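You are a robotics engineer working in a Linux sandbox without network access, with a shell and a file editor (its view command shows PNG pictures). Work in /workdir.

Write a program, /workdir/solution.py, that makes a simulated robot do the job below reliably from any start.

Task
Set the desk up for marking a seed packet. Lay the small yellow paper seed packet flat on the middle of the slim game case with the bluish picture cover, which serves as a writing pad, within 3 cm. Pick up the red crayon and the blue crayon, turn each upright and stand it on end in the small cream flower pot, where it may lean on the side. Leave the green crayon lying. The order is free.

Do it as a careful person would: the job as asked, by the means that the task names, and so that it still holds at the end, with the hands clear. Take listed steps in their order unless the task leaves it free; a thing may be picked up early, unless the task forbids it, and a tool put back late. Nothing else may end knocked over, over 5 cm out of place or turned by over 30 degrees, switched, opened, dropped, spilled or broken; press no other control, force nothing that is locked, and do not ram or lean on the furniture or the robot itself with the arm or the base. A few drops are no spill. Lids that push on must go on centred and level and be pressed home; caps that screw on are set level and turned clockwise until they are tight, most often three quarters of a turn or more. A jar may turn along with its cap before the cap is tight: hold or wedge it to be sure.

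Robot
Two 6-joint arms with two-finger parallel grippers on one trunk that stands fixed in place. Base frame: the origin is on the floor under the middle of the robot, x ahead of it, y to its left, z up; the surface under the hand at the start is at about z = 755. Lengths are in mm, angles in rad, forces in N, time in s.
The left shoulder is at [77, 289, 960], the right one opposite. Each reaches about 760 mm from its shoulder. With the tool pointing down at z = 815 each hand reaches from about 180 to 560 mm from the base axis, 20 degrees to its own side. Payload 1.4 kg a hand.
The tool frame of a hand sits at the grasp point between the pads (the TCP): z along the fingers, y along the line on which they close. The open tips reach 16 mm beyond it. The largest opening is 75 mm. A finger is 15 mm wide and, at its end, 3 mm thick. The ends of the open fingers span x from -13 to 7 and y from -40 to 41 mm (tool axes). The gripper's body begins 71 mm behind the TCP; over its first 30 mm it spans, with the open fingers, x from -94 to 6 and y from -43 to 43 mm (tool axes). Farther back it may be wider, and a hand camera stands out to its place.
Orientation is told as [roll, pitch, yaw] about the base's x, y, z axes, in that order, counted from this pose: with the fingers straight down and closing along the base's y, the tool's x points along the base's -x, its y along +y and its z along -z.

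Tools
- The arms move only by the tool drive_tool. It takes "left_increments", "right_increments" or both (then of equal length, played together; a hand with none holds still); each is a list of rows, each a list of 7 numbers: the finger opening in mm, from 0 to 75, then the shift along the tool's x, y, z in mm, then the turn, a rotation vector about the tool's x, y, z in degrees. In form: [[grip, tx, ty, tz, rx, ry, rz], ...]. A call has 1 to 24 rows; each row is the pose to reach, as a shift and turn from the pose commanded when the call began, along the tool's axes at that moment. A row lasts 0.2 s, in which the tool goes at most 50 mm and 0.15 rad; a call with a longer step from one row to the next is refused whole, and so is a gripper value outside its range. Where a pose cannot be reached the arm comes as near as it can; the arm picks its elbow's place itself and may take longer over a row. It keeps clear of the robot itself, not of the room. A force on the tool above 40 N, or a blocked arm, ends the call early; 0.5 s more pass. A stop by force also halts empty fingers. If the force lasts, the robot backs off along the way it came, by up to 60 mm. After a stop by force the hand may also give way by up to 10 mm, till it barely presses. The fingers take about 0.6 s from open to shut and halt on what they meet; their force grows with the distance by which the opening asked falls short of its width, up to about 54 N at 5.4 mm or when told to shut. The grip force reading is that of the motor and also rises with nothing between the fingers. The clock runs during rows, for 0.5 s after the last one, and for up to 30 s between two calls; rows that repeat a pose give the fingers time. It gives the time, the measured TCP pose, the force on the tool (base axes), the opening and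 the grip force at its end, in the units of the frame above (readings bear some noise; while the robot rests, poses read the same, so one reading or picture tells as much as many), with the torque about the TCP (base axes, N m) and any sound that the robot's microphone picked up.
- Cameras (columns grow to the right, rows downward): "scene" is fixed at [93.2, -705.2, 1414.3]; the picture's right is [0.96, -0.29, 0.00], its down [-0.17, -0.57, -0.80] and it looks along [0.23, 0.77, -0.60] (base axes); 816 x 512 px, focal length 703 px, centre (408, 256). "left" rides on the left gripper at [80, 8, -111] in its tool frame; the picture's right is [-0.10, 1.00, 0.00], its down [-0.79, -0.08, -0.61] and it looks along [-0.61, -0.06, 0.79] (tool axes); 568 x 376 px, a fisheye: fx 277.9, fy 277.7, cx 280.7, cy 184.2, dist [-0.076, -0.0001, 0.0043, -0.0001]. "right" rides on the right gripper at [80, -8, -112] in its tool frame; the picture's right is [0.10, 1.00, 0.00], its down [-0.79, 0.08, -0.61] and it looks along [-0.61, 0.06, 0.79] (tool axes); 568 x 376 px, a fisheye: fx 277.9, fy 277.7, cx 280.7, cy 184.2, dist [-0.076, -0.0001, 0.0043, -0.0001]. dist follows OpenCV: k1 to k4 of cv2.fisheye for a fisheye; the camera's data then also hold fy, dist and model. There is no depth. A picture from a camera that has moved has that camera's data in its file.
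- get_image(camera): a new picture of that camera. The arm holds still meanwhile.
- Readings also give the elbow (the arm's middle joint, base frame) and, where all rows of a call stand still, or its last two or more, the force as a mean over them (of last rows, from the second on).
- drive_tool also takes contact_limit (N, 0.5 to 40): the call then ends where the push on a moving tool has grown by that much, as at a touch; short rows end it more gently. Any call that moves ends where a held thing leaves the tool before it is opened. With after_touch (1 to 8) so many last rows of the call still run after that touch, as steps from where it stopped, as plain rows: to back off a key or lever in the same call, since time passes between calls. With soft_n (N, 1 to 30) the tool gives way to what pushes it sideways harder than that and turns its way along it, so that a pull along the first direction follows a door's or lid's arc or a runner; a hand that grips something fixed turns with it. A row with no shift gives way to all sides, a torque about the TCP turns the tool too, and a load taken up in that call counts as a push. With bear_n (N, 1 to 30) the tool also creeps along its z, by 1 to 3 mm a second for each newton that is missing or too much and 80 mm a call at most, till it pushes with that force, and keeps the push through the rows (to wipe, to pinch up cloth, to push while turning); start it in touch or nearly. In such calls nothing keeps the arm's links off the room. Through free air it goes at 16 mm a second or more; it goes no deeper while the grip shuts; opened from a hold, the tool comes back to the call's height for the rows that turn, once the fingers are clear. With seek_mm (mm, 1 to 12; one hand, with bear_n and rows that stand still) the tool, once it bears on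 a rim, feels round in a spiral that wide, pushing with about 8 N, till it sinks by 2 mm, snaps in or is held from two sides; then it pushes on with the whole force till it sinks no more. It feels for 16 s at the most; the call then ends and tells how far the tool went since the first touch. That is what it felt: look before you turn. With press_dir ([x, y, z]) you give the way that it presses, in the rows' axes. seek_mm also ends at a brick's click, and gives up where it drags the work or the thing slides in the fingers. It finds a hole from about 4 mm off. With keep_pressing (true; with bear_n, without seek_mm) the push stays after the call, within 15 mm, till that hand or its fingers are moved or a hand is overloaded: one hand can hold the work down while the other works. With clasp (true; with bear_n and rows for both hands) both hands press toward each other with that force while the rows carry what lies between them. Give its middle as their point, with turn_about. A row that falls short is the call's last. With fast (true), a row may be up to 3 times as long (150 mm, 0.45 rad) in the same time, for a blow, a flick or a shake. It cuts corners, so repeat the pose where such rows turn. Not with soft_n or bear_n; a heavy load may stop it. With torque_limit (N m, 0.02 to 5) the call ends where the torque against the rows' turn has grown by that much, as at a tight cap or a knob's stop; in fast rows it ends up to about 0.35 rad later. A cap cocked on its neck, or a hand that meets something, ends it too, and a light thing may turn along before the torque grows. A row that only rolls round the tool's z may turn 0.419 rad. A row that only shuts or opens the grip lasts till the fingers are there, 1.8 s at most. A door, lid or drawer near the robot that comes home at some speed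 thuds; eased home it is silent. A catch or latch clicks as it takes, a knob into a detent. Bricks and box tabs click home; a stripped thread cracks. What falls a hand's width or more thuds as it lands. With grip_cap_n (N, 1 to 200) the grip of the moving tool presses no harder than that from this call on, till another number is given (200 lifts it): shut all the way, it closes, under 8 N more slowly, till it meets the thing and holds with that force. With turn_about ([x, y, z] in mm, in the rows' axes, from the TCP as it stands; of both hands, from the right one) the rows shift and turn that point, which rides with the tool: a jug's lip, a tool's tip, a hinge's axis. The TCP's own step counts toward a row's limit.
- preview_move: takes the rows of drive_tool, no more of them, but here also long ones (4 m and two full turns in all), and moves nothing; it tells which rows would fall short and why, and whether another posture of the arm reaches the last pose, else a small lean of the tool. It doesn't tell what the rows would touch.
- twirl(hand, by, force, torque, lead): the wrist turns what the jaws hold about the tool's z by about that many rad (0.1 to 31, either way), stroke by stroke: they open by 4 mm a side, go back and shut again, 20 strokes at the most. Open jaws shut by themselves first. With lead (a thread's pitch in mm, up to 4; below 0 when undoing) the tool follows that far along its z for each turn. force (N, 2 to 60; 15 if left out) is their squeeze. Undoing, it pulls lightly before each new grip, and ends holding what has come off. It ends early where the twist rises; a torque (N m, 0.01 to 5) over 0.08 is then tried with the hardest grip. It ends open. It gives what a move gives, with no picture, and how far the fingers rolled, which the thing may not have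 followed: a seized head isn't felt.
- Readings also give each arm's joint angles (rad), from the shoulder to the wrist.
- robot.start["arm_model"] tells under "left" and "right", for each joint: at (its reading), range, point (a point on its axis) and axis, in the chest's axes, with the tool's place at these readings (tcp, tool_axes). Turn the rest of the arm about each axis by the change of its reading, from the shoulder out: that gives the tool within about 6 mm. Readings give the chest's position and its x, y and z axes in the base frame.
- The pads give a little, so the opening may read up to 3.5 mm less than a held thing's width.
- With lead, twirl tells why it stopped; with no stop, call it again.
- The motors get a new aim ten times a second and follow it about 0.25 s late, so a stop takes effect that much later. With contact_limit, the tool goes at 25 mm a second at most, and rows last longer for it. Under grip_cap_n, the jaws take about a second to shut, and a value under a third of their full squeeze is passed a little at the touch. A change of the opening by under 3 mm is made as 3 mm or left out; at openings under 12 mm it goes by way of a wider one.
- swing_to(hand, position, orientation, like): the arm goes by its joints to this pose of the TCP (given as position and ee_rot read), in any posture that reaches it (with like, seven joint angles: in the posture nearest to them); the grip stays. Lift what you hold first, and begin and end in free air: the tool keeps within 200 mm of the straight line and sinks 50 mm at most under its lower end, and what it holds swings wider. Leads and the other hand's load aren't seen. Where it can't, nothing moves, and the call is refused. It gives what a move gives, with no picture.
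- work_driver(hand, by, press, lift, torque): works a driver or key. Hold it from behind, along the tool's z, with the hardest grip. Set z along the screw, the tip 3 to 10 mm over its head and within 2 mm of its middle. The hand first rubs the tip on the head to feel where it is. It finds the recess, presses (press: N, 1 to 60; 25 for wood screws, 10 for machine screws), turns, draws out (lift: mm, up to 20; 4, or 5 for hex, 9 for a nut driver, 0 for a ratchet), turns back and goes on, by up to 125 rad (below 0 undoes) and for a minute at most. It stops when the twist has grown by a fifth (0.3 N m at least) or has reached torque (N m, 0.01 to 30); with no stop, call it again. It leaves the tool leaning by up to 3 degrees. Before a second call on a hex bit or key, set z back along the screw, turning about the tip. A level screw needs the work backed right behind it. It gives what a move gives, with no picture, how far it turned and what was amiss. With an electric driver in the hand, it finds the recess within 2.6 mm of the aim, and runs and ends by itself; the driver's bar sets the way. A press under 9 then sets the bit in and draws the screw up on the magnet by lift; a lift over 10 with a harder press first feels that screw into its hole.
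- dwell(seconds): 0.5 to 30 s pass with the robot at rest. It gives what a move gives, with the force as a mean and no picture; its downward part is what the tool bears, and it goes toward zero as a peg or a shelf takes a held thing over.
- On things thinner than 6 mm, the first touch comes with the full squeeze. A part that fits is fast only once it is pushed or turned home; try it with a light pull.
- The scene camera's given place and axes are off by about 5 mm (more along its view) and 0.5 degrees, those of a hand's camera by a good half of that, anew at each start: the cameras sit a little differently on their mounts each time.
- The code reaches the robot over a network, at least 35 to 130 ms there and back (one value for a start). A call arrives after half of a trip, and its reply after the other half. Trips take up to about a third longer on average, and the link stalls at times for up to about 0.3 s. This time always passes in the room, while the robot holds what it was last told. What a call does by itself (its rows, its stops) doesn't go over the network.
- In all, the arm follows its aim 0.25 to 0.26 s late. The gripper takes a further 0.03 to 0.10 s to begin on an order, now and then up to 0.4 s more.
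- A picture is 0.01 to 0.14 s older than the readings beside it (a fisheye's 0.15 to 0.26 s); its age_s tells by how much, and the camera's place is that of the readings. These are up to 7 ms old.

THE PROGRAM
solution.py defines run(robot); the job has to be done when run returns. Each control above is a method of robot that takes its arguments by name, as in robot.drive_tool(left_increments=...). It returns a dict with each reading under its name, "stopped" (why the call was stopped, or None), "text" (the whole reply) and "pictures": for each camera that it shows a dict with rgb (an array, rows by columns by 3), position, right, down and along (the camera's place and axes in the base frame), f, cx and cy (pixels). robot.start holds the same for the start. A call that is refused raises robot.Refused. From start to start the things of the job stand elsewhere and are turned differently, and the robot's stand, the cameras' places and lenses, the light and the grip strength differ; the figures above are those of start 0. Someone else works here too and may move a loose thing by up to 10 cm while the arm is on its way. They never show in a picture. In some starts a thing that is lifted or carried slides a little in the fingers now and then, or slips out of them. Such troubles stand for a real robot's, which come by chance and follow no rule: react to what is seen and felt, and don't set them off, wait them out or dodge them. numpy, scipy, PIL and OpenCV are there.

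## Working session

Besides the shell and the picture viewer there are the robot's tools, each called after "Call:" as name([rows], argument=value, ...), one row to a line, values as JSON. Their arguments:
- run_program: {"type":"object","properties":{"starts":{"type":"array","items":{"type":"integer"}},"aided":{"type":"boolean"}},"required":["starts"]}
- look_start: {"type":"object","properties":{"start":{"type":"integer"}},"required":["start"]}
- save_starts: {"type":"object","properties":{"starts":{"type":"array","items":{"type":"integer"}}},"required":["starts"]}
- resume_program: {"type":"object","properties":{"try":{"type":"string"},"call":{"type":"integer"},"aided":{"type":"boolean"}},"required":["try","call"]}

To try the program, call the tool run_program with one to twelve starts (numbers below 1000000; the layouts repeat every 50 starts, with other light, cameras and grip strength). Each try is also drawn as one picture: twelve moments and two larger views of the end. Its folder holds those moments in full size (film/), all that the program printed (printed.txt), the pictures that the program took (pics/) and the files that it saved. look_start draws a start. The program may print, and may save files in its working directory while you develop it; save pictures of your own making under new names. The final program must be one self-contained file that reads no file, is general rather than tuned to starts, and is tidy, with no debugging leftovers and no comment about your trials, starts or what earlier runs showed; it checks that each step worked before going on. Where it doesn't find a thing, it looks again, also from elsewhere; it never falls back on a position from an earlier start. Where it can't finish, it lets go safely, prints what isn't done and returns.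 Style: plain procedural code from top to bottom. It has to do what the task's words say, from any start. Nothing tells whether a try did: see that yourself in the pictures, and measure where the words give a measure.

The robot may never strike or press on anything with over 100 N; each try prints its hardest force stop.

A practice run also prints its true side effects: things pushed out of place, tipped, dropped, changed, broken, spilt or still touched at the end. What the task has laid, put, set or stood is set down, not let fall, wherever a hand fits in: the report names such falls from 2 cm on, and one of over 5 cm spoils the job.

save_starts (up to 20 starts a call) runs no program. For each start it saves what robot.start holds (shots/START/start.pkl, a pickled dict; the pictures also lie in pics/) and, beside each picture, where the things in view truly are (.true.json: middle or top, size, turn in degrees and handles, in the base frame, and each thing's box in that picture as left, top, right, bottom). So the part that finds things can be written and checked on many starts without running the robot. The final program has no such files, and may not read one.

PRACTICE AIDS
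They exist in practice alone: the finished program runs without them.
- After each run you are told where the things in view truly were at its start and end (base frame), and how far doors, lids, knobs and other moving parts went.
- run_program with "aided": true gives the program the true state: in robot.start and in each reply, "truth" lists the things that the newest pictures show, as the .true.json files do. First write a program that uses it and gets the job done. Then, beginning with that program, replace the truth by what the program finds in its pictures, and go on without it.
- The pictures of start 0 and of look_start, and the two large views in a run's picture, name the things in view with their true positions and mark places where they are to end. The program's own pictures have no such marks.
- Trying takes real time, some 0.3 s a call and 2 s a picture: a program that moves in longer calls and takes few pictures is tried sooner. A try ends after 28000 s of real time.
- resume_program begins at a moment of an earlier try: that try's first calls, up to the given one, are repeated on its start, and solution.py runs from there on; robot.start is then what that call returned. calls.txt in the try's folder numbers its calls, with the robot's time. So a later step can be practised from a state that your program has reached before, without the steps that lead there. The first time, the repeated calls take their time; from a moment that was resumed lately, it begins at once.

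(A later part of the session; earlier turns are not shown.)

```bash
cd /workdir && cat src/e_task.py dev/hook.py; ls runs
```

```text
# ---------------------------------------------------------------- the job

def lose_track(world, name, tool=None):
    """A thing has left the fingers or may have been pushed: its place is only roughly known."""
    place = world["state"][PART[name]]
    if tool is not None:
        thing = tool @ world["in_hand"]
        place = [*thing[:2, 3], np.arctan2(thing[1, 0], thing[0, 0])]
    forget(world["state"], world["spread"], name, place)
    world["held"] = None


def pick_up(robot, world, name, side, grasp):
    """Takes a lying thing and lifts it. Tells whether it is in the fingers."""
    make_room(robot, world, side)
    world["grip"][side] = OPENING[name]
    planned = thing_pose(world, name) @ grasp
    if not travel(robot, world, side, reach(world, side, shifted(planned, HOVER * Z))[0]):
        world["failed"].append((side, planned))
        return False
    for _ in range(3):
        if name not in look(robot, world, side)["seen"]:
            find(robot, world, name)
            return False
        tool = thing_pose(world, name) @ grasp
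        shift, rotation = step_between(planned, tool)
        if np.linalg.norm(shift) > 20 or np.linalg.norm(rotation) > 0.2:
            return False
        if np.linalg.norm((true_tool(world, side) - tool)[:2, 3]) < 12:
            break
        move(robot, world, side, shifted(tool, HOVER * Z), rest=1)
    approach(robot, world, side, tool, (24, 14, 8))
    above = touch_down(robot, world, side, tool)
    aside = step_between(tool, true_tool(world, side))[0][1]
    print(f"DEV touch above {above:.1f} aside {aside:.1f}")
    if above < 6 and abs(aside) < 5:
        set_grip(robot, world, side, 0, SQUEEZE[name])
        in_hand = np.linalg.inv(shifted(true_tool(world, side), -above * Z)) @ thing_pose(world, name)
        world["held"], world["in_hand"] = name, pose(np.linalg.inv(grasp)[:3, :3], in_hand[:3, 3] * [1, 0, 1])
        if holding(world, side):
            rise(robot, world, side, HOVER)
            if holding(world, side):
                measure_in_hand(world, look(robot, world, side))
                return True
        set_grip(robot, world, side, OPENING[name])
    world["failed"].append((side, planned))
    lose_track(world, name)
    move(robot, world, side, shifted(tool, HOVER * Z), rest=1)
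    if name not in look(robot, world, side)["seen"]:
        find(robot, world, name)
    return False


def lay_down(robot, world, side, tool):
    """Lowers the held thing onto what is under the hand, lets go and looks where it lies."""
    name = world["held"]
    approach(robot, world, side, tool, (20, 9))
    above = touch_down(robot, world, side, tool)
    print(f"DEV lay above {above:.1f}")
    set_grip(robot, world, side, OPENING[name])
    lose_track(world, name, true_tool(world, side))
    rise(robot, world, side, HOVER + 10)
    return look(robot, world, side)


def lay_aside(robot, world, side):
    """Lays the held thing on a free spot from which it is easier to take to its goal."""
    name = world["held"]
    costs, tools = spot_costs(world, side, name, np.linalg.inv(world["in_hand"])[None], handy_spots(world, name))
    tool = thing_pose(world, name) @ np.linalg.inv(world["in_hand"])
    if np.isfinite(costs).any():
        tool = tools[0, costs.argmin()]
    travel(robot, world, side, reach(world, side, shifted(tool, HOVER * Z))[0])
    if holding(world, side):
        look(robot, world, side)
        if name not in lay_down(robot, world, side, tool)["seen"]:
            find(robot, world, name)


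def best_goal(world, side):
    """The tool's pose for letting the held thing go at its goal, or None."""
    costs, tools = goal_costs(world, side, world["held"], np.linalg.inv(world["in_hand"])[None])
    costs = costs[0] + 0.5 * np.linalg.norm(reach(world, side, tools[0])[0] - world["joints"][side], axis=1)
    return tools[0, costs.argmin()] if np.isfinite(costs.min()) else None


def carry_to_goal(robot, world, side):
    """Brings the held thing over its goal as just seen. Returns the tool's pose for letting go, or None."""
    goal, height = ("case", HOVER) if world["held"] == "packet" else ("pot", POT_HOVER)
    for _ in range(3):
        tool = best_goal(world, side)
        if tool is None:
            return None
        view = look_at(robot, world, side, thing_pose(world, goal)[:3, 3], reach(world, side, shifted(tool, height * Z))[0])
        if not holding(world, side):
            return None
        if view is None or goal not in view["seen"]:
            if not find(robot, world, goal, (side,)):
                return None
        else:
            measure_in_hand(world, view)
        place, tool = thing_pose(world, goal)[:2, 3], best_goal(world, side)
        if tool is None:
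            return None
        arrived = travel(robot, world, side, reach(world, side, shifted(tool, height * Z))[0])
        if not holding(world, side):
            return None
        if not arrived:
            world["failed"].append((side, tool))
            continue
        look(robot, world, "scene")
        measure_in_hand(world, look(robot, world, side))
        if np.linalg.norm(thing_pose(world, goal)[:2, 3] - place) < 12:
            return best_goal(world, side)
    return None


def stand_in_pot(robot, world, side, tool):
    """Lowers the held crayon into the pot, lets go and draws the fingers back."""
    name = world["held"]
    approach(robot, world, side, tool, (POT_HOVER - 12, 45, 20, 8))
    above = touch_down(robot, world, side, shifted(tool, 3 * Z))
    print(f"DEV pot above {above + 3:.1f}")
    set_grip(robot, world, side, 18)
    lose_track(world, name, true_tool(world, side))
    move(robot, world, side, true_tool(world, side) @ pose(place=[-10, 0, -45]), pace=8.0)
    rise(robot, world, side, 40)


def check_pot(robot, world, side):
    """Looks into the pot and notes which crayons stand in it."""
    for tilts in ((-20, -5, 10), (-5, 10, 25, 40)):
        view = look_at(robot, world, side, thing_pose(world, "pot")[:3, 3], tilts=tilts)
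        if view and "pot" in view["seen"]:
            leaning = {name: crayon_in_pot(world, view, name) for name in ("red", "blue")}
            world["potted"] = {name: toward for name, toward in leaning.items() if toward is not None}
            return True
    return False


def packet_on_case(world):
    return np.linalg.norm((thing_pose(world, "packet") - thing_pose(world, "case"))[:2, 3]) < 18


def put_away(robot, world, name):
    """One go at bringing a thing to its goal, or to a handier spot first."""
    plan = plan_pick(world, name)
    print("DEV plan", name, plan and (plan[0], plan[2]), world["dev_plan"])
    if plan is None:
        find(robot, world, name)
        return
    side, grasp, direct = plan
    if not pick_up(robot, world, name, side, grasp):
        return
    tool = carry_to_goal(robot, world, side) if direct else None
    if tool is not None and name == "packet":
        lay_down(robot, world, side, tool)
        look_at(robot, world, side, thing_pose(world, "case")[:3, 3])
    elif tool is not None:
        stand_in_pot(robot, world, side, tool)
        check_pot(robot, world, side)
        if name not in world["potted"]:
            find(robot, world, name)
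    elif holding(world, side):
        lay_aside(robot, world, side)
    if world["held"]:
        lose_track(world, name, true_tool(world, side))
        set_grip(robot, world, side, OPENING[name])
        find(robot, world, name)


def left_to_do(world):
    return [name for name in ("red", "blue") if name not in world["potted"]] + ["packet"] * (not packet_on_case(world))


def run(robot):
    world = new_world(robot.start)
    for camera in ("scene", *SIDES):
        study(world, camera, robot.start["pictures"][camera])
    for side in SIDES:
        park(robot, world, side)
    for camera in ("scene", *SIDES):
        look(robot, world, camera)
    for name in SIZES:
        if name not in world["found"]:
            find(robot, world, name)
    for _ in range(10):
        if not left_to_do(world):
            break
        put_away(robot, world, left_to_do(world)[0])
    for side in SIDES:
        park(robot, world, side)
    print("not done:", left_to_do(world))


# ======== dev hook
import pickle as _pk, traceback as _tb, time as _tm
_run, _study, _meas = run, study, measure_in_hand
_LOG, _IMS, _NOW = [], [], {'t': 0, 'n': 0}
np.set_printoptions(precision=1, suppress=True, linewidth=220)
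_TN = {'packet': 'seed packet', 'case': 'game case', 'pot': 'flower pot', 'red': 'crayon', 'blue': 'crayon', 'green': 'crayon'}
def _desc(T):
    h, l, t = Rotation.from_matrix(T[:3, :3] @ DOWN).as_euler('ZXY', degrees=True); return f"{T[:3,3]} h{h:.0f} t{-t:.0f} l{l:.1f}"
def study(world, camera, picture):
    _NOW['w'] = world
    pre = None if camera == 'scene' else true_tool(world, camera)
    v = _study(world, camera, picture)
    ch = '' if pre is None else np.r_[(true_tool(world, camera) - pre)[:3, 3], np.degrees(step_between(pre, true_tool(world, camera))[1])]
    lab = ' '.join(f"{n[:3]}{x['cover']:.2f}{'' if n in v['seen'] else 'X'}" for n, x in v['sightings'].items() if x)
    print(f"  [pic {len(_IMS)}] {camera[0]} {lab} cost {world['dev'][0]:.0f}", world['dev'][1] or '', ch)
    o = picture['rgb'][:, :, ::-1].copy()
    for n, s in v['sightings'].items():
        if s:
            for u in to_pixels(picture, apply(np.linalg.inv(v['pose']) @ thing_pose(world, n), s['points'])): cv2.circle(o, tuple(int(a) for a in u.round()), 0, (0, 255, 0) if n in v['seen'] else (0, 0, 255))
    cv2.putText(o, f"{len(_IMS)} t{_NOW['t']:.0f} {lab}", (3, o.shape[0] - 8), 0, .5, (0, 255, 255), 1); _IMS.append(o)
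    for t in _NOW.pop('truth', []):
        if t['name'] in _TN.values():
            k = (t['name'], tuple(t['centre']), t.get('yaw'), t.get('tilt'))
            if k not in _NOW.setdefault('seen', set()): _NOW['seen'].add(k); print('      TRUTH', *k)
    return v
def measure_in_hand(world, view):
    pre = world['in_hand']; _meas(world, view); f = view['in_hand']; d = step_between(pre, world['in_hand'])
    print('      in hand', f and f"cover {f['cover']:.2f} share {f['share']:.2f} strain {f['strain']:.1f}", d[0], np.degrees(d[1]))
    if f:
        for u in to_pixels(view['picture'], apply(np.linalg.inv(view['pose']) @ f['pose'], f['points'])): cv2.circle(_IMS[-1], tuple(int(a) for a in u.round()), 0, (255, 255, 0))
class _Spy:
    def __init__(s, r): s.r = r; s.start = r.start; s.Refused = r.Refused; _LOG.append(('start', {}, r.start)); _NOW['truth'] = r.start.get('truth', [])
    def __getattr__(s, name):
        def call(**k):
            import sys
            r = getattr(s.r, name)(**k); _LOG.append((name, k, r)); _NOW['n'] += 1
            if name == 'get_image': _NOW['truth'] = r.get('truth', [])
            elif 'time' in r:
                _NOW['t'] = r['time']; f = sys._getframe(1); st = []
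                while f and len(st) < 5 and f.f_code.co_name not in ('run',): st.append(f.f_code.co_name); f = f.f_back
                for h in SIDES:
                    if h + '_increments' in k:
                        w = _NOW['w']; T = true_tool(w, h, np.array(r[h + '_joint angles'])[JOINTS])
                        print(f"#{_NOW['n']} t{r['time']:.0f} {h[0]} {'<'.join(x for x in st if x not in ('drive', 'move', 'put_away'))} n{len(k[h + '_increments'])} {_desc(T)} o{r[h + '_opening']} g{r[h + '_gripper_force']} F{r[h + '_contact_force']}", ('STOP ' + r['stopped'][:70]) if r['stopped'] else '', 'SOUND ' + r['text'][r['text'].find('sound'):][:80] if 'sound' in r['text'] else '', 'SHORT' if 'short' in r['text'] else '')
            return r
        return call
def run(robot):
    try: _run(_Spy(robot))
    except Exception: print('EXCEPTION', _tb.format_exc())
    w = _NOW['w']; print('END', {n: w['state'][PART[n]] * [1, 1, 57.3] for n in SIZES}, w['potted'], 'cpu', round(_tm.process_time()))
    _pk.dump(_LOG, open('log.pkl', 'wb')); _pk.dump([cv2.imencode('.jpg', o, [1, 92])[1] for o in _IMS], open('ims.pkl', 'wb'))
003_start0
004_start1
004_start16
004_start2
005_start1
006_start33
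007_start0
007_start1
007_start2
```

```bash
cd /workdir && ls runs/007_start0 runs/007_start0/film; cat runs/007_start0/printed.txt | cut -c1-200
```

```text
runs/007_start0:
calls.txt
film
film.png
ims.pkl
log.pkl
pics
printed.txt
solution.py

runs/007_start0/film:
00_0s.png
01_12s.png
02_23s.png
03_41s.png
04_47s.png
05_67s.png
06_78s.png
07_92s.png
08_105s.png
09_125s.png
10_134s.png
11_149s.png
  [pic 0] s red1.05 blu1.03 gre0.92 pac0.87 cas0.69 pot0.90 cost -5 {'packet', 'case', 'pot', 'blue', 'green', 'red'} 
      TRUTH seed packet (262.0, -109.0, 757.0) 5.0 0
      TRUTH game case (601.0, -144.0, 762.0) 7.0 0
      TRUTH crayon (377.0, -161.0, 759.0) -171.0 0
      TRUTH crayon (268.0, 101.0, 759.0) 65.0 0
      TRUTH flower pot (378.0, 60.0, 787.0) -45.0 0
      TRUTH crayon (373.0, 180.0, 759.0) 180.0 0
  [pic 1] l red0.92 blu1.00 gre1.04 pac0.82 cas0.36 pot0.85 cost 28 {'red'} [ 9.8  4.2 -3.  -1.1 -1.3 -2.9]
  [pic 2] r red1.04 blu0.98 gre0.43X pac0.66 cas0.43 pot0.87 cost 13  [ 0.8  0.2  6.1 -0.4 -0.1 -4.2]
#1 t3 l travel<park n8 [301.1 341.  990.4] h-40 t6 l0.6 o75.0 g0.0 F[3.7, 0.0, 1.9]   
#2 t6 r travel<park n7 [ 302.5 -339.5  989.3] h40 t5 l-0.4 o75.0 g0.0 F[3.0, 1.4, 2.3]   
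  [pic 3] s red1.05 blu1.01 gre0.81 pac0.86 cas0.63 pot0.80 cost 10  
  [pic 4] l blu0.86 gre0.83 pac0.79 cost 5  [-2.  -3.7 -1.9  0.8 -0.4 -0.6]
  [pic 5] r red0.80 blu0.83 pac0.83 cas0.49 cost 6  [-0.4  0.5 -0.5 -0.4  0.  -0.4]
DEV plan red ('left', np.True_) (np.float64(0.30604392130723557), np.float64(inf))
#6 t12 l travel<pick_up n24 [ 379.4 -131.9  919.9] h-163 t-25 l2.8 o22.3 g0.1 F[-2.5, 6.6, -0.8]   SHORT
#7 t12 l travel<pick_up n1 [ 379.4 -131.9  919.9] h-163 t-25 l2.8 o22.3 g0.0 F[-2.5, 7.0, -0.8]   
#8 t13 l travel<pick_up n5 [ 379.4 -131.9  919.9] h-163 t-25 l2.8 o22.3 g0.1 F[-1.9, 7.6, -0.1]   SHORT
DEV plan red ('left', np.True_) (np.float64(0.6055192102776125), np.float64(inf))
#9 t15 l travel<pick_up n5 [ 379.4 -131.8  919.9] h-163 t-25 l2.8 o22.3 g0.1 F[-1.1, 1.6, 0.9]   SHORT
#10 t16 l travel<pick_up n5 [ 379.4 -131.8  919.9] h-163 t-25 l2.8 o22.3 g0.1 F[-1.0, 2.4, 0.3]   SHORT
DEV plan red ('left', np.True_) (np.float64(1.0459026353002119), np.float64(inf))
#11 t18 l travel<pick_up n5 [ 356.1 -157.5  804.9] h-171 t-28 l8.2 o22.3 g0.0 F[2.4, -6.9, -1.5]   
  [pic 6] l red0.93 blu0.36 pot0.36X cost 3  [-2.2  1.1 -5.6  0.3 -0.3  0.5]
#13 t19 l approach<pick_up n1 [ 356.4 -162.6  801.6] h-171 t-28 l10.1 o22.3 g0.1 F[-0.1, -1.1, 0.0]   
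#14 t20 l approach<pick_up n2 [ 358.2 -168.7  803.8] h-171 t-28 l11.9 o22.3 g0.1 F[-0.3, 0.5, 2.3]   
#15 t21 l approach<pick_up n2 [ 354.  -160.1  779.7] h-171 t-28 l9.9 o22.3 g0.0 F[-0.3, -0.9, 1.6]   
#16 t22 l touch_down<pick_up n6 [ 353.5 -159.4  775.7] h-171 t-28 l9.6 o22.3 g0.1 F[1.4, -0.1, 0.0] STOP stopped in row 3 (left hand): the force on the tool changed by as much  
#17 t23 l touch_down<pick_up n4 [ 353.3 -158.7  774.6] h-171 t-28 l9.4 o22.3 g0.1 F[-1.9, 4.8, 0.6] STOP stopped in row 2 (left hand): the force on the tool changed by as much  
DEV touch above 0.9 aside -3.8
#18 t25 l set_grip<pick_up n2 [ 354.5 -160.2  777.9] h-171 t-28 l9.7 o0.0 g25.5 F[-1.2, 2.2, 0.5]   
#19 t26 l set_grip<pick_up n2 [ 354.5 -160.2  777.9] h-171 t-28 l9.7 o22.0 g0.2 F[0.1, 1.8, 0.2]   
#20 t28 l pick_up n5 [ 354.8 -158.7  806.6] h-171 t-28 l9.2 o22.0 g0.1 F[0.8, -1.4, -0.9]   
  [pic 7] l red1.07 pot0.36 cost 2  [-0.7 -0.3  0.1 -0.   0.5 -0.2]
      TRUTH crayon (378.0, -159.0, 759.0) -171.0 23
DEV plan red ('left', np.True_) (np.float64(1.4196405455086816), np.float64(inf))
#22 t30 l travel<pick_up n5 [ 359.2 -166.6  831.1] h-171 t-10 l6.3 o22.0 g0.1 F[-2.7, 4.8, -0.5]   
  [pic 8] l red0.99 blu0.49 pac0.50 pot0.41 cost 8  [-2.6 -0.9  2.9  0.1  0.2  0.1]
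#24 t32 l approach<pick_up n4 [ 361.3 -163.8  802. ] h-171 t-10 l5.5 o22.0 g0.0 F[0.9, -4.5, 2.3]   
#25 t33 l approach<pick_up n2 [ 360.  -162.2  786.6] h-171 t-10 l5.1 o22.0 g0.2 F[-1.5, 4.4, 2.6]   
#26 t34 l approach<pick_up n1 [ 360.6 -162.4  781.4] h-171 t-10 l5.2 o22.0 g0.0 F[-0.8, -0.5, 1.6]   
#27 t35 l touch_down<pick_up n7 [ 358.8 -159.1  774.3] h-171 t-10 l3.9 o22.0 g0.1 F[-4.2, 8.7, 0.3] STOP stopped in row 3 (left hand): the force on the tool changed by as much  
DEV touch above 1.5 aside -3.2
#28 t37 l set_grip<pick_up n2 [ 358.8 -159.7  778. ] h-171 t-9 l3.8 o7.0 g43.4 F[-5.3, 10.3, 0.6]   
#29 t38 l rise<pick_up n5 [ 358.2 -157.3  811.2] h-171 t-9 l2.8 o7.0 g43.8 F[-0.3, -0.3, -1.5]   
  [pic 9] l blu0.54 pac0.45 pot0.41 cost 3  [ 0.4  0.9 -1.5  0.2  0.1 -0.1]
      TRUTH crayon (376.0, -152.0, 794.0) -168.0 29
      in hand cover 0.67 share 1.00 strain 1.7 [ 0.2 -0.9  2.7] [0.  1.4 2.5]
#31 t40 l travel<look_at<carry_to_goal n16 [ 359.  -157.4  820.3] h-171 t-9 l2.8 o7.0 g44.0 F[0.9, 0.7, -1.7]   SHORT
#32 t40 l travel<look_at<carry_to_goal n16 [ 359.  -157.4  820.3] h-171 t-9 l2.8 o7.0 g43.8 F[-0.8, -0.8, -0.9]   SHORT
  [pic 10] l blu0.51 pac0.48 pot0.44X cost 1  [ 0.   0.8 -0.2  0.2  0.  -0. ]
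      TRUTH crayon (376.0, -153.0, 804.0) -168.0 29
  [pic 11] s blu0.99 pac0.72 cas0.49 cost 5  
#35 t44 l travel<look_at<find<carry_to_goal n10 [392.4  86.  935.1] h-120 t10 l1.0 o7.0 g43.9 F[4.9, -3.7, 0.4]   
  [pic 12] l cas0.86 pot0.49 cost 4  [ 0.8 -2.1  3.9 -0.6 -0.6  0.6]
      TRUTH crayon (394.0, 96.0, 917.0) -118.0 33
#37 t46 l travel<carry_to_goal n9 [376.6  52.4 919.3] h-117 t52 l4.8 o7.0 g44.1 F[0.6, -0.2, 1.0]   
  [pic 13] s blu1.02 gre0.79 pac0.86 cas0.57 pot0.82 cost 8  
      TRUTH crayon (370.0, 47.0, 894.0) -120.0 65
  [pic 14] l pot0.39 cost 1  [-0.4 -0.   1.5  0.  -0.2 -0.2]
      in hand cover 0.64 share 1.00 strain 1.0 [1.1 0.1 1.7] [ 0.  -5.5 -0.5]
#40 t48 l approach<stand_in_pot n2 [375.5  50.3 899.4] h-117 t52 l4.3 o7.0 g43.5 F[1.1, -0.9, 1.8]   
#41 t49 l approach<stand_in_pot n3 [376.1  48.9 866.6] h-116 t52 l4.3 o7.0 g43.8 F[0.2, 0.5, 2.9]   
#42 t51 l approach<stand_in_pot n3 [374.6  48.8 840.4] h-117 t52 l3.9 o7.0 g43.6 F[4.3, 0.0, 0.5]   
#43 t51 l approach<stand_in_pot n1 [376.2  48.4 832.5] h-116 t52 l4.5 o7.0 g43.5 F[0.6, 1.3, 1.0]   
#44 t54 l touch_down<stand_in_pot n7 [374.8  49.  821.6] h-117 t52 l4.0 o7.0 g43.8 F[-2.5, 1.2, -0.2] STOP stopped in row 7 (left hand): the force on the tool changed by as much  
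DEV pot above 0.2
#45 t55 l set_grip<stand_in_pot n2 [374.1  48.2 821.8] h-117 t52 l3.9 o17.9 g0.1 F[-1.6, 0.6, -0.1]   
#46 t57 l stand_in_pot n6 [380.7  74.5 850.8] h-117 t53 l2.2 o17.9 g0.1 F[-1.2, -0.5, -1.6]   
#47 t58 l rise<stand_in_pot n4 [381.   74.4 890.8] h-117 t53 l2.5 o17.9 g0.1 F[0.6, -1.0, -1.5]   
#48 t60 l travel<look_at<check_pot n8 [393.4  87.  932.7] h-120 t10 l0.5 o17.9 g0.1 F[-4.7, 3.5, -3.2]   
  [pic 15] l gre0.41 pac0.35 cas0.87 pot0.80 cost 7  [ 1.4  1.1 -1.9 -0.1  0.7  0.4]
      TRUTH crayon (370.0, 44.0, 794.0) -119.0 64
DEV plan blue ('left', np.True_) (np.float64(0.0002752832232571252), np.float64(inf))
#50 t67 l travel<pick_up n24 [288.3 128.8 853.3] h29 t-20 l-12.7 o21.8 g0.1 F[5.6, -1.6, -1.9]   
#51 t69 l travel<pick_up n8 [287.9 127.2 822.3] h64 t-27 l-1.0 o21.8 g0.1 F[0.0, -0.1, 1.4]   
  [pic 16] l blu0.82 cas0.35 pot0.72 cost 15  [ 5.1  0.3 -0.   0.6 -0.1  0.2]
#53 t70 l approach<pick_up n3 [284.9 127.2 795.7] h65 t-28 l-0.2 o21.8 g0.1 F[0.5, -0.3, 2.6]   
#54 t71 l approach<pick_up n1 [281.8 127.6 783.1] h65 t-29 l1.1 o21.8 g0.1 F[-1.5, 0.0, 0.4]   
#55 t72 l approach<pick_up n1 [287.  125.8 780.1] h65 t-28 l-0.4 o21.8 g0.0 F[2.8, -0.2, -1.0]   
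#56 t74 l touch_down<pick_up n7 [285.3 126.2 769.3] h65 t-28 l0.2 o21.8 g0.2 F[-0.1, 0.7, 1.5] STOP stopped in row 7 (left hand): the force on the tool changed by as much  
DEV touch above -2.2 aside 0.2
#57 t76 l set_grip<pick_up n2 [287.5 125.7 769.9] h65 t-28 l-0.1 o7.6 g21.4 F[-0.6, -0.2, 1.0]   
#58 t78 l rise<pick_up n5 [283.3 126.5 810.1] h65 t-28 l0.7 o7.6 g20.8 F[0.5, 1.3, -3.0]   
  [pic 17] l pot0.72 cost 5  [ 2.2 -0.  -0.1  0.2 -0.1 -0.3]
      TRUTH crayon (268.0, 100.0, 799.0) 66.0 25
      in hand cover 0.63 share 0.99 strain 0.6 [-1.9 -0.5  0.6] [-0.   1.3  0.6]
#60 t83 l travel<look_at<carry_to_goal n22 [292.1  51.5 907.7] h0 t41 l-1.0 o7.6 g21.3 F[-0.1, -0.1, 2.2]   
  [pic 18] l gre0.92 pac0.51 cas0.30 pot0.85 cost 20  [-2.7  2.2 -2.8 -0.3  0.3  0.3]
      TRUTH crayon (286.0, 52.0, 875.0) 2.0 70
      in hand cover 0.66 share 0.99 strain 1.7 [-2.   0.2 -5.7] [ 0.2 -2.2  0. ]
#62 t86 l travel<carry_to_goal n7 [392.2  63.1 919.4] h14 t43 l0.8 o7.6 g20.4 F[-0.9, -1.0, 2.4]   
  [pic 19] s gre0.81 pac0.84 cas0.61 pot0.79 cost 5  
      TRUTH crayon (389.0, 60.0, 890.0) 13.0 73
  [pic 20] l cas0.88 pot0.40 cost 2  [ 0.  -1.8  0.9  0.5  0.1  0.1]
      in hand cover 0.65 share 0.99 strain 1.1 [ 2.1 -0.1  2.7] [-0.1  4.4 -0.2]
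#65 t87 l approach<stand_in_pot n3 [392.6  70.6 900.4] h30 t48 l0.7 o7.6 g21.2 F[-0.8, 3.3, 0.1]   
#66 t88 l approach<stand_in_pot n3 [393.2  64.4 876. ] h30 t47 l0.3 o7.7 g21.4 F[1.5, -1.1, 2.0]   
#67 t90 l approach<stand_in_pot n3 [391.6  66.1 846. ] h30 t48 l0.1 o7.7 g21.1 F[-1.2, -0.6, 1.7]   
#68 t90 l approach<stand_in_pot n1 [392.4  65.4 832.2] h30 t47 l0.6 o7.7 g21.2 F[-0.9, 1.6, 1.8]   
#69 t92 l touch_down<stand_in_pot n4 [392.5  65.7 827.9] h30 t48 l0.4 o7.7 g21.2 F[-0.7, -1.2, 4.0]   
DEV pot above 1.7
#70 t93 l set_grip<stand_in_pot n2 [394.5  66.9 827.7] h30 t48 l0.1 o17.8 g0.0 F[-1.7, 0.0, 2.0]   
#71 t95 l stand_in_pot n6 [367.4  60.1 848.5] h30 t47 l2.1 o17.8 g0.1 F[1.1, 0.4, -2.6]   
#72 t97 l rise<stand_in_pot n4 [366.5  58.8 891. ] h29 t47 l1.9 o17.8 g0.0 F[0.4, -0.8, -2.1]   
#73 t99 l travel<look_at<check_pot n8 [362.5  45.1 938.3] h20 t11 l-0.8 o17.8 g0.0 F[-4.1, 2.8, -1.2]   
  [pic 21] l gre0.91 cas1.00 pot0.93 cost 7  [-1.5  0.3  1.4 -0.1  0.3 -0.5]
      TRUTH crayon (398.0, 73.0, 795.0) 30.0 70
DEV plan packet ('right', np.True_) (np.float64(0.8610701095157834), np.float64(inf))
#75 t102 l travel<park<make_room<pick_up n11 [301.9 341.3 989.2] h-40 t5 l0.1 o17.8 g0.0 F[5.1, 0.4, 2.2]   
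#76 t105 r travel<pick_up n10 [ 270.5 -111.6  819.2] h5 t-25 l-0.2 o58.0 g0.1 F[-1.6, -0.8, 2.1]   
  [pic 22] r gre0.80 pac0.88 pot0.35 cost 4  [ 5.5 -1.2 -0.7  0.9 -0.4  0.5]
#78 t106 r approach<pick_up n2 [ 271.8 -108.2  797. ] h5 t-25 l0.2 o58.0 g0.0 F[0.6, -0.8, 1.2]   
#79 t107 r approach<pick_up n1 [ 269.3 -109.   785.5] h5 t-25 l0.1 o58.0 g0.0 F[1.1, 0.6, 0.9]   
#80 t108 r approach<pick_up n1 [ 266.4 -110.9  777.8] h5 t-26 l-0.4 o58.0 g0.0 F[-2.9, -1.3, 1.7]   
#81 t110 r touch_down<pick_up n6 [ 264.9 -112.1  777.9] h5 t-26 l-0.6 o58.0 g0.3 F[4.6, 1.2, -1.5] STOP stopped in row 5 (right hand): the force on the tool changed by as muc  
#82 t111 r touch_down<pick_up n6 [ 263.2 -113.9  779.1] h5 t-27 l-0.8 o58.0 g0.1 F[-0.2, -0.7, -0.3] STOP stopped in row 5 (right hand): the force on the tool changed by as muc  
#83 t113 r touch_down<pick_up n7 [ 262.9 -114.   778.1] h5 t-27 l-0.6 o58.0 g0.1 F[3.4, 1.1, 0.2] STOP stopped in row 4 (right hand): the force on the tool changed by as muc  
DEV touch above 6.5 aside -3.8
#84 t114 r pick_up n5 [ 268.4 -110.8  811.2] h5 t-24 l0.2 o58.0 g0.0 F[1.9, 1.6, -1.4]   
  [pic 23] r gre0.81 pac0.89 pot0.31 cost 1  [-0.5  0.   0.3 -0.   0.2 -0.1]
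DEV plan packet ('right', np.True_) (np.float64(1.6356804070471307), np.float64(inf))
#86 t116 r travel<pick_up n3 [ 269.8 -108.9  819.9] h5 t-15 l0.2 o58.0 g0.2 F[3.2, 1.4, -1.2]   
  [pic 24] r gre0.88 pac0.89 pot0.31 cost 5  [-1.  -0.2 -0.4 -0.1  0.1  0.2]
#88 t117 r approach<pick_up n2 [ 271.  -108.2  802.1] h5 t-14 l0.6 o58.0 g0.1 F[0.1, -0.9, 2.6]   
#89 t118 r approach<pick_up n2 [ 267.3 -110.5  785.6] h5 t-15 l-0.2 o58.0 g0.0 F[0.1, -0.2, 2.1]   
#90 t119 r approach<pick_up n1 [ 267.8 -110.8  779.4] h5 t-15 l-0.2 o58.0 g0.1 F[-0.5, -0.4, 3.2]   
#91 t121 r touch_down<pick_up n6 [ 265.9 -110.8  777.7] h5 t-15 l-0.3 o58.0 g0.0 F[-0.6, -0.7, 2.1] STOP stopped in row 4 (right hand): the force on the tool changed by as muc  
#92 t122 r touch_down<pick_up n6 [ 266.1 -111.3  777.7] h5 t-15 l-0.4 o58.0 g0.1 F[0.3, 0.3, 0.5] STOP stopped in row 5 (right hand): the force on the tool changed by as muc  
#93 t123 r touch_down<pick_up n6 [ 266.3 -111.2  777.6] h5 t-15 l-0.4 o58.0 g0.1 F[0.0, -0.2, 0.5] STOP stopped in row 2 (right hand): the force on the tool changed by as muc  
DEV touch above 5.8 aside -1.0
#94 t125 r set_grip<pick_up n2 [ 266.3 -111.2  777.7] h5 t-15 l-0.3 o44.6 g8.4 F[-0.2, 1.1, 0.1]   
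#95 t127 r rise<pick_up n5 [ 262.7 -113.8  817.4] h5 t-16 l-0.7 o44.6 g8.4 F[-0.2, -0.2, -2.3]   
  [pic 25] r gre0.87 cost 1  [ 0.5  0.  -0.2  0.  -0.2  0.3]
      TRUTH seed packet (259.0, -116.0, 796.0) 5.0 1
      in hand cover 0.56 share 0.36 strain 2.2 [0. 0. 0.] [0. 0. 0.]
#97 t132 r travel<look_at<carry_to_goal n23 [ 564.6 -113.2  909.9] h140 t-20 l-1.6 o44.6 g8.1 F[-5.6, -3.5, -1.7]   
  [pic 26] r cas0.49 cost 1  [ 0.5 -0.9 -1.5 -0.3 -0.1 -0.4]
      TRUTH seed packet (563.0, -114.0, 886.0) 140.0 3
      in hand cover 0.46 share 0.49 strain 1.8 [0. 0. 0.] [0. 0. 0.]
#99 t134 r travel<carry_to_goal n4 [ 604.7 -146.   837.9] h135 t-23 l0.6 o44.6 g8.4 F[1.5, 1.0, -0.5]   
  [pic 27] s cas0.72 cost 1  
      TRUTH seed packet (602.0, -147.0, 814.0) 136.0 7
  [pic 28] r cas0.53 cost 1  [ 0.1 -0.4 -2.1 -0.1 -0.2 -0.1]
      in hand cover 0.47 share 0.47 strain 1.8 [0. 0. 0.] [0. 0. 0.]
#102 t136 r approach<lay_down n3 [ 609.5 -143.7  809. ] h135 t-23 l-0.3 o44.6 g8.7 F[-7.2, -3.7, 1.2]   
#103 t137 r approach<lay_down n1 [ 607.8 -144.1  801.2] h135 t-23 l-0.2 o44.6 g8.5 F[5.5, 2.6, -0.1]   
#104 t138 r touch_down<lay_down n8 [ 605.5 -145.7  798.5] h135 t-23 l0.7 o44.6 g8.5 F[-4.9, -3.6, 0.2] STOP stopped in row 3 (right hand): the force on the tool changed by as muc  
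#105 t139 r touch_down<lay_down n6 [ 607.4 -146.   799.8] h135 t-23 l0.2 o44.6 g8.2 F[4.2, 2.8, -0.6] STOP stopped in row 2 (right hand): the force on the tool changed by as muc  
#106 t140 r touch_down<lay_down n7 [ 607.2 -144.8  798.9] h135 t-23 l0.2 o44.6 g8.1 F[0.5, 1.2, 0.9] STOP stopped in row 2 (right hand): the force on the tool changed by as muc  
DEV lay above 8.2
#107 t142 r set_grip<lay_down n2 [ 607.4 -146.   798.4] h135 t-23 l0.2 o57.6 g0.0 F[0.6, 0.1, 0.5]   
#108 t143 r rise<lay_down n5 [ 605.3 -145.7  842.5] h135 t-23 l1.1 o57.6 g0.1 F[1.8, 1.0, -1.5]   
  [pic 29] r cas0.53 cost 1  [ 0.5 -0.9 -0.2 -0.   0.1  0.1]
      TRUTH seed packet (606.0, -147.0, 771.0) 135.0 0
#110 t145 r travel<look_at n4 [ 567.6 -121.5  904.3] h139 t-21 l-0.0 o57.6 g0.1 F[4.2, 2.5, 0.5]   
  [pic 30] r pac0.55 cas0.65 cost 1  [-0.4 -0.4 -0.5 -0.1 -0.1 -0.1]
#112 t149 r travel<park n18 [ 302.9 -340.9  992.5] h41 t6 l-0.1 o57.6 g0.0 F[4.3, -1.0, 2.0]   
not done: []
END {'red': array([ 375.2,   47.2, -119.6]), 'blue': array([401.8,  70.6,  31.1]), 'green': array([373.2, 181.6, 540.4]), 'packet': array([ 612.2, -147.4,  134.9]), 'case': array([ 607.3, -144.5,    7
```

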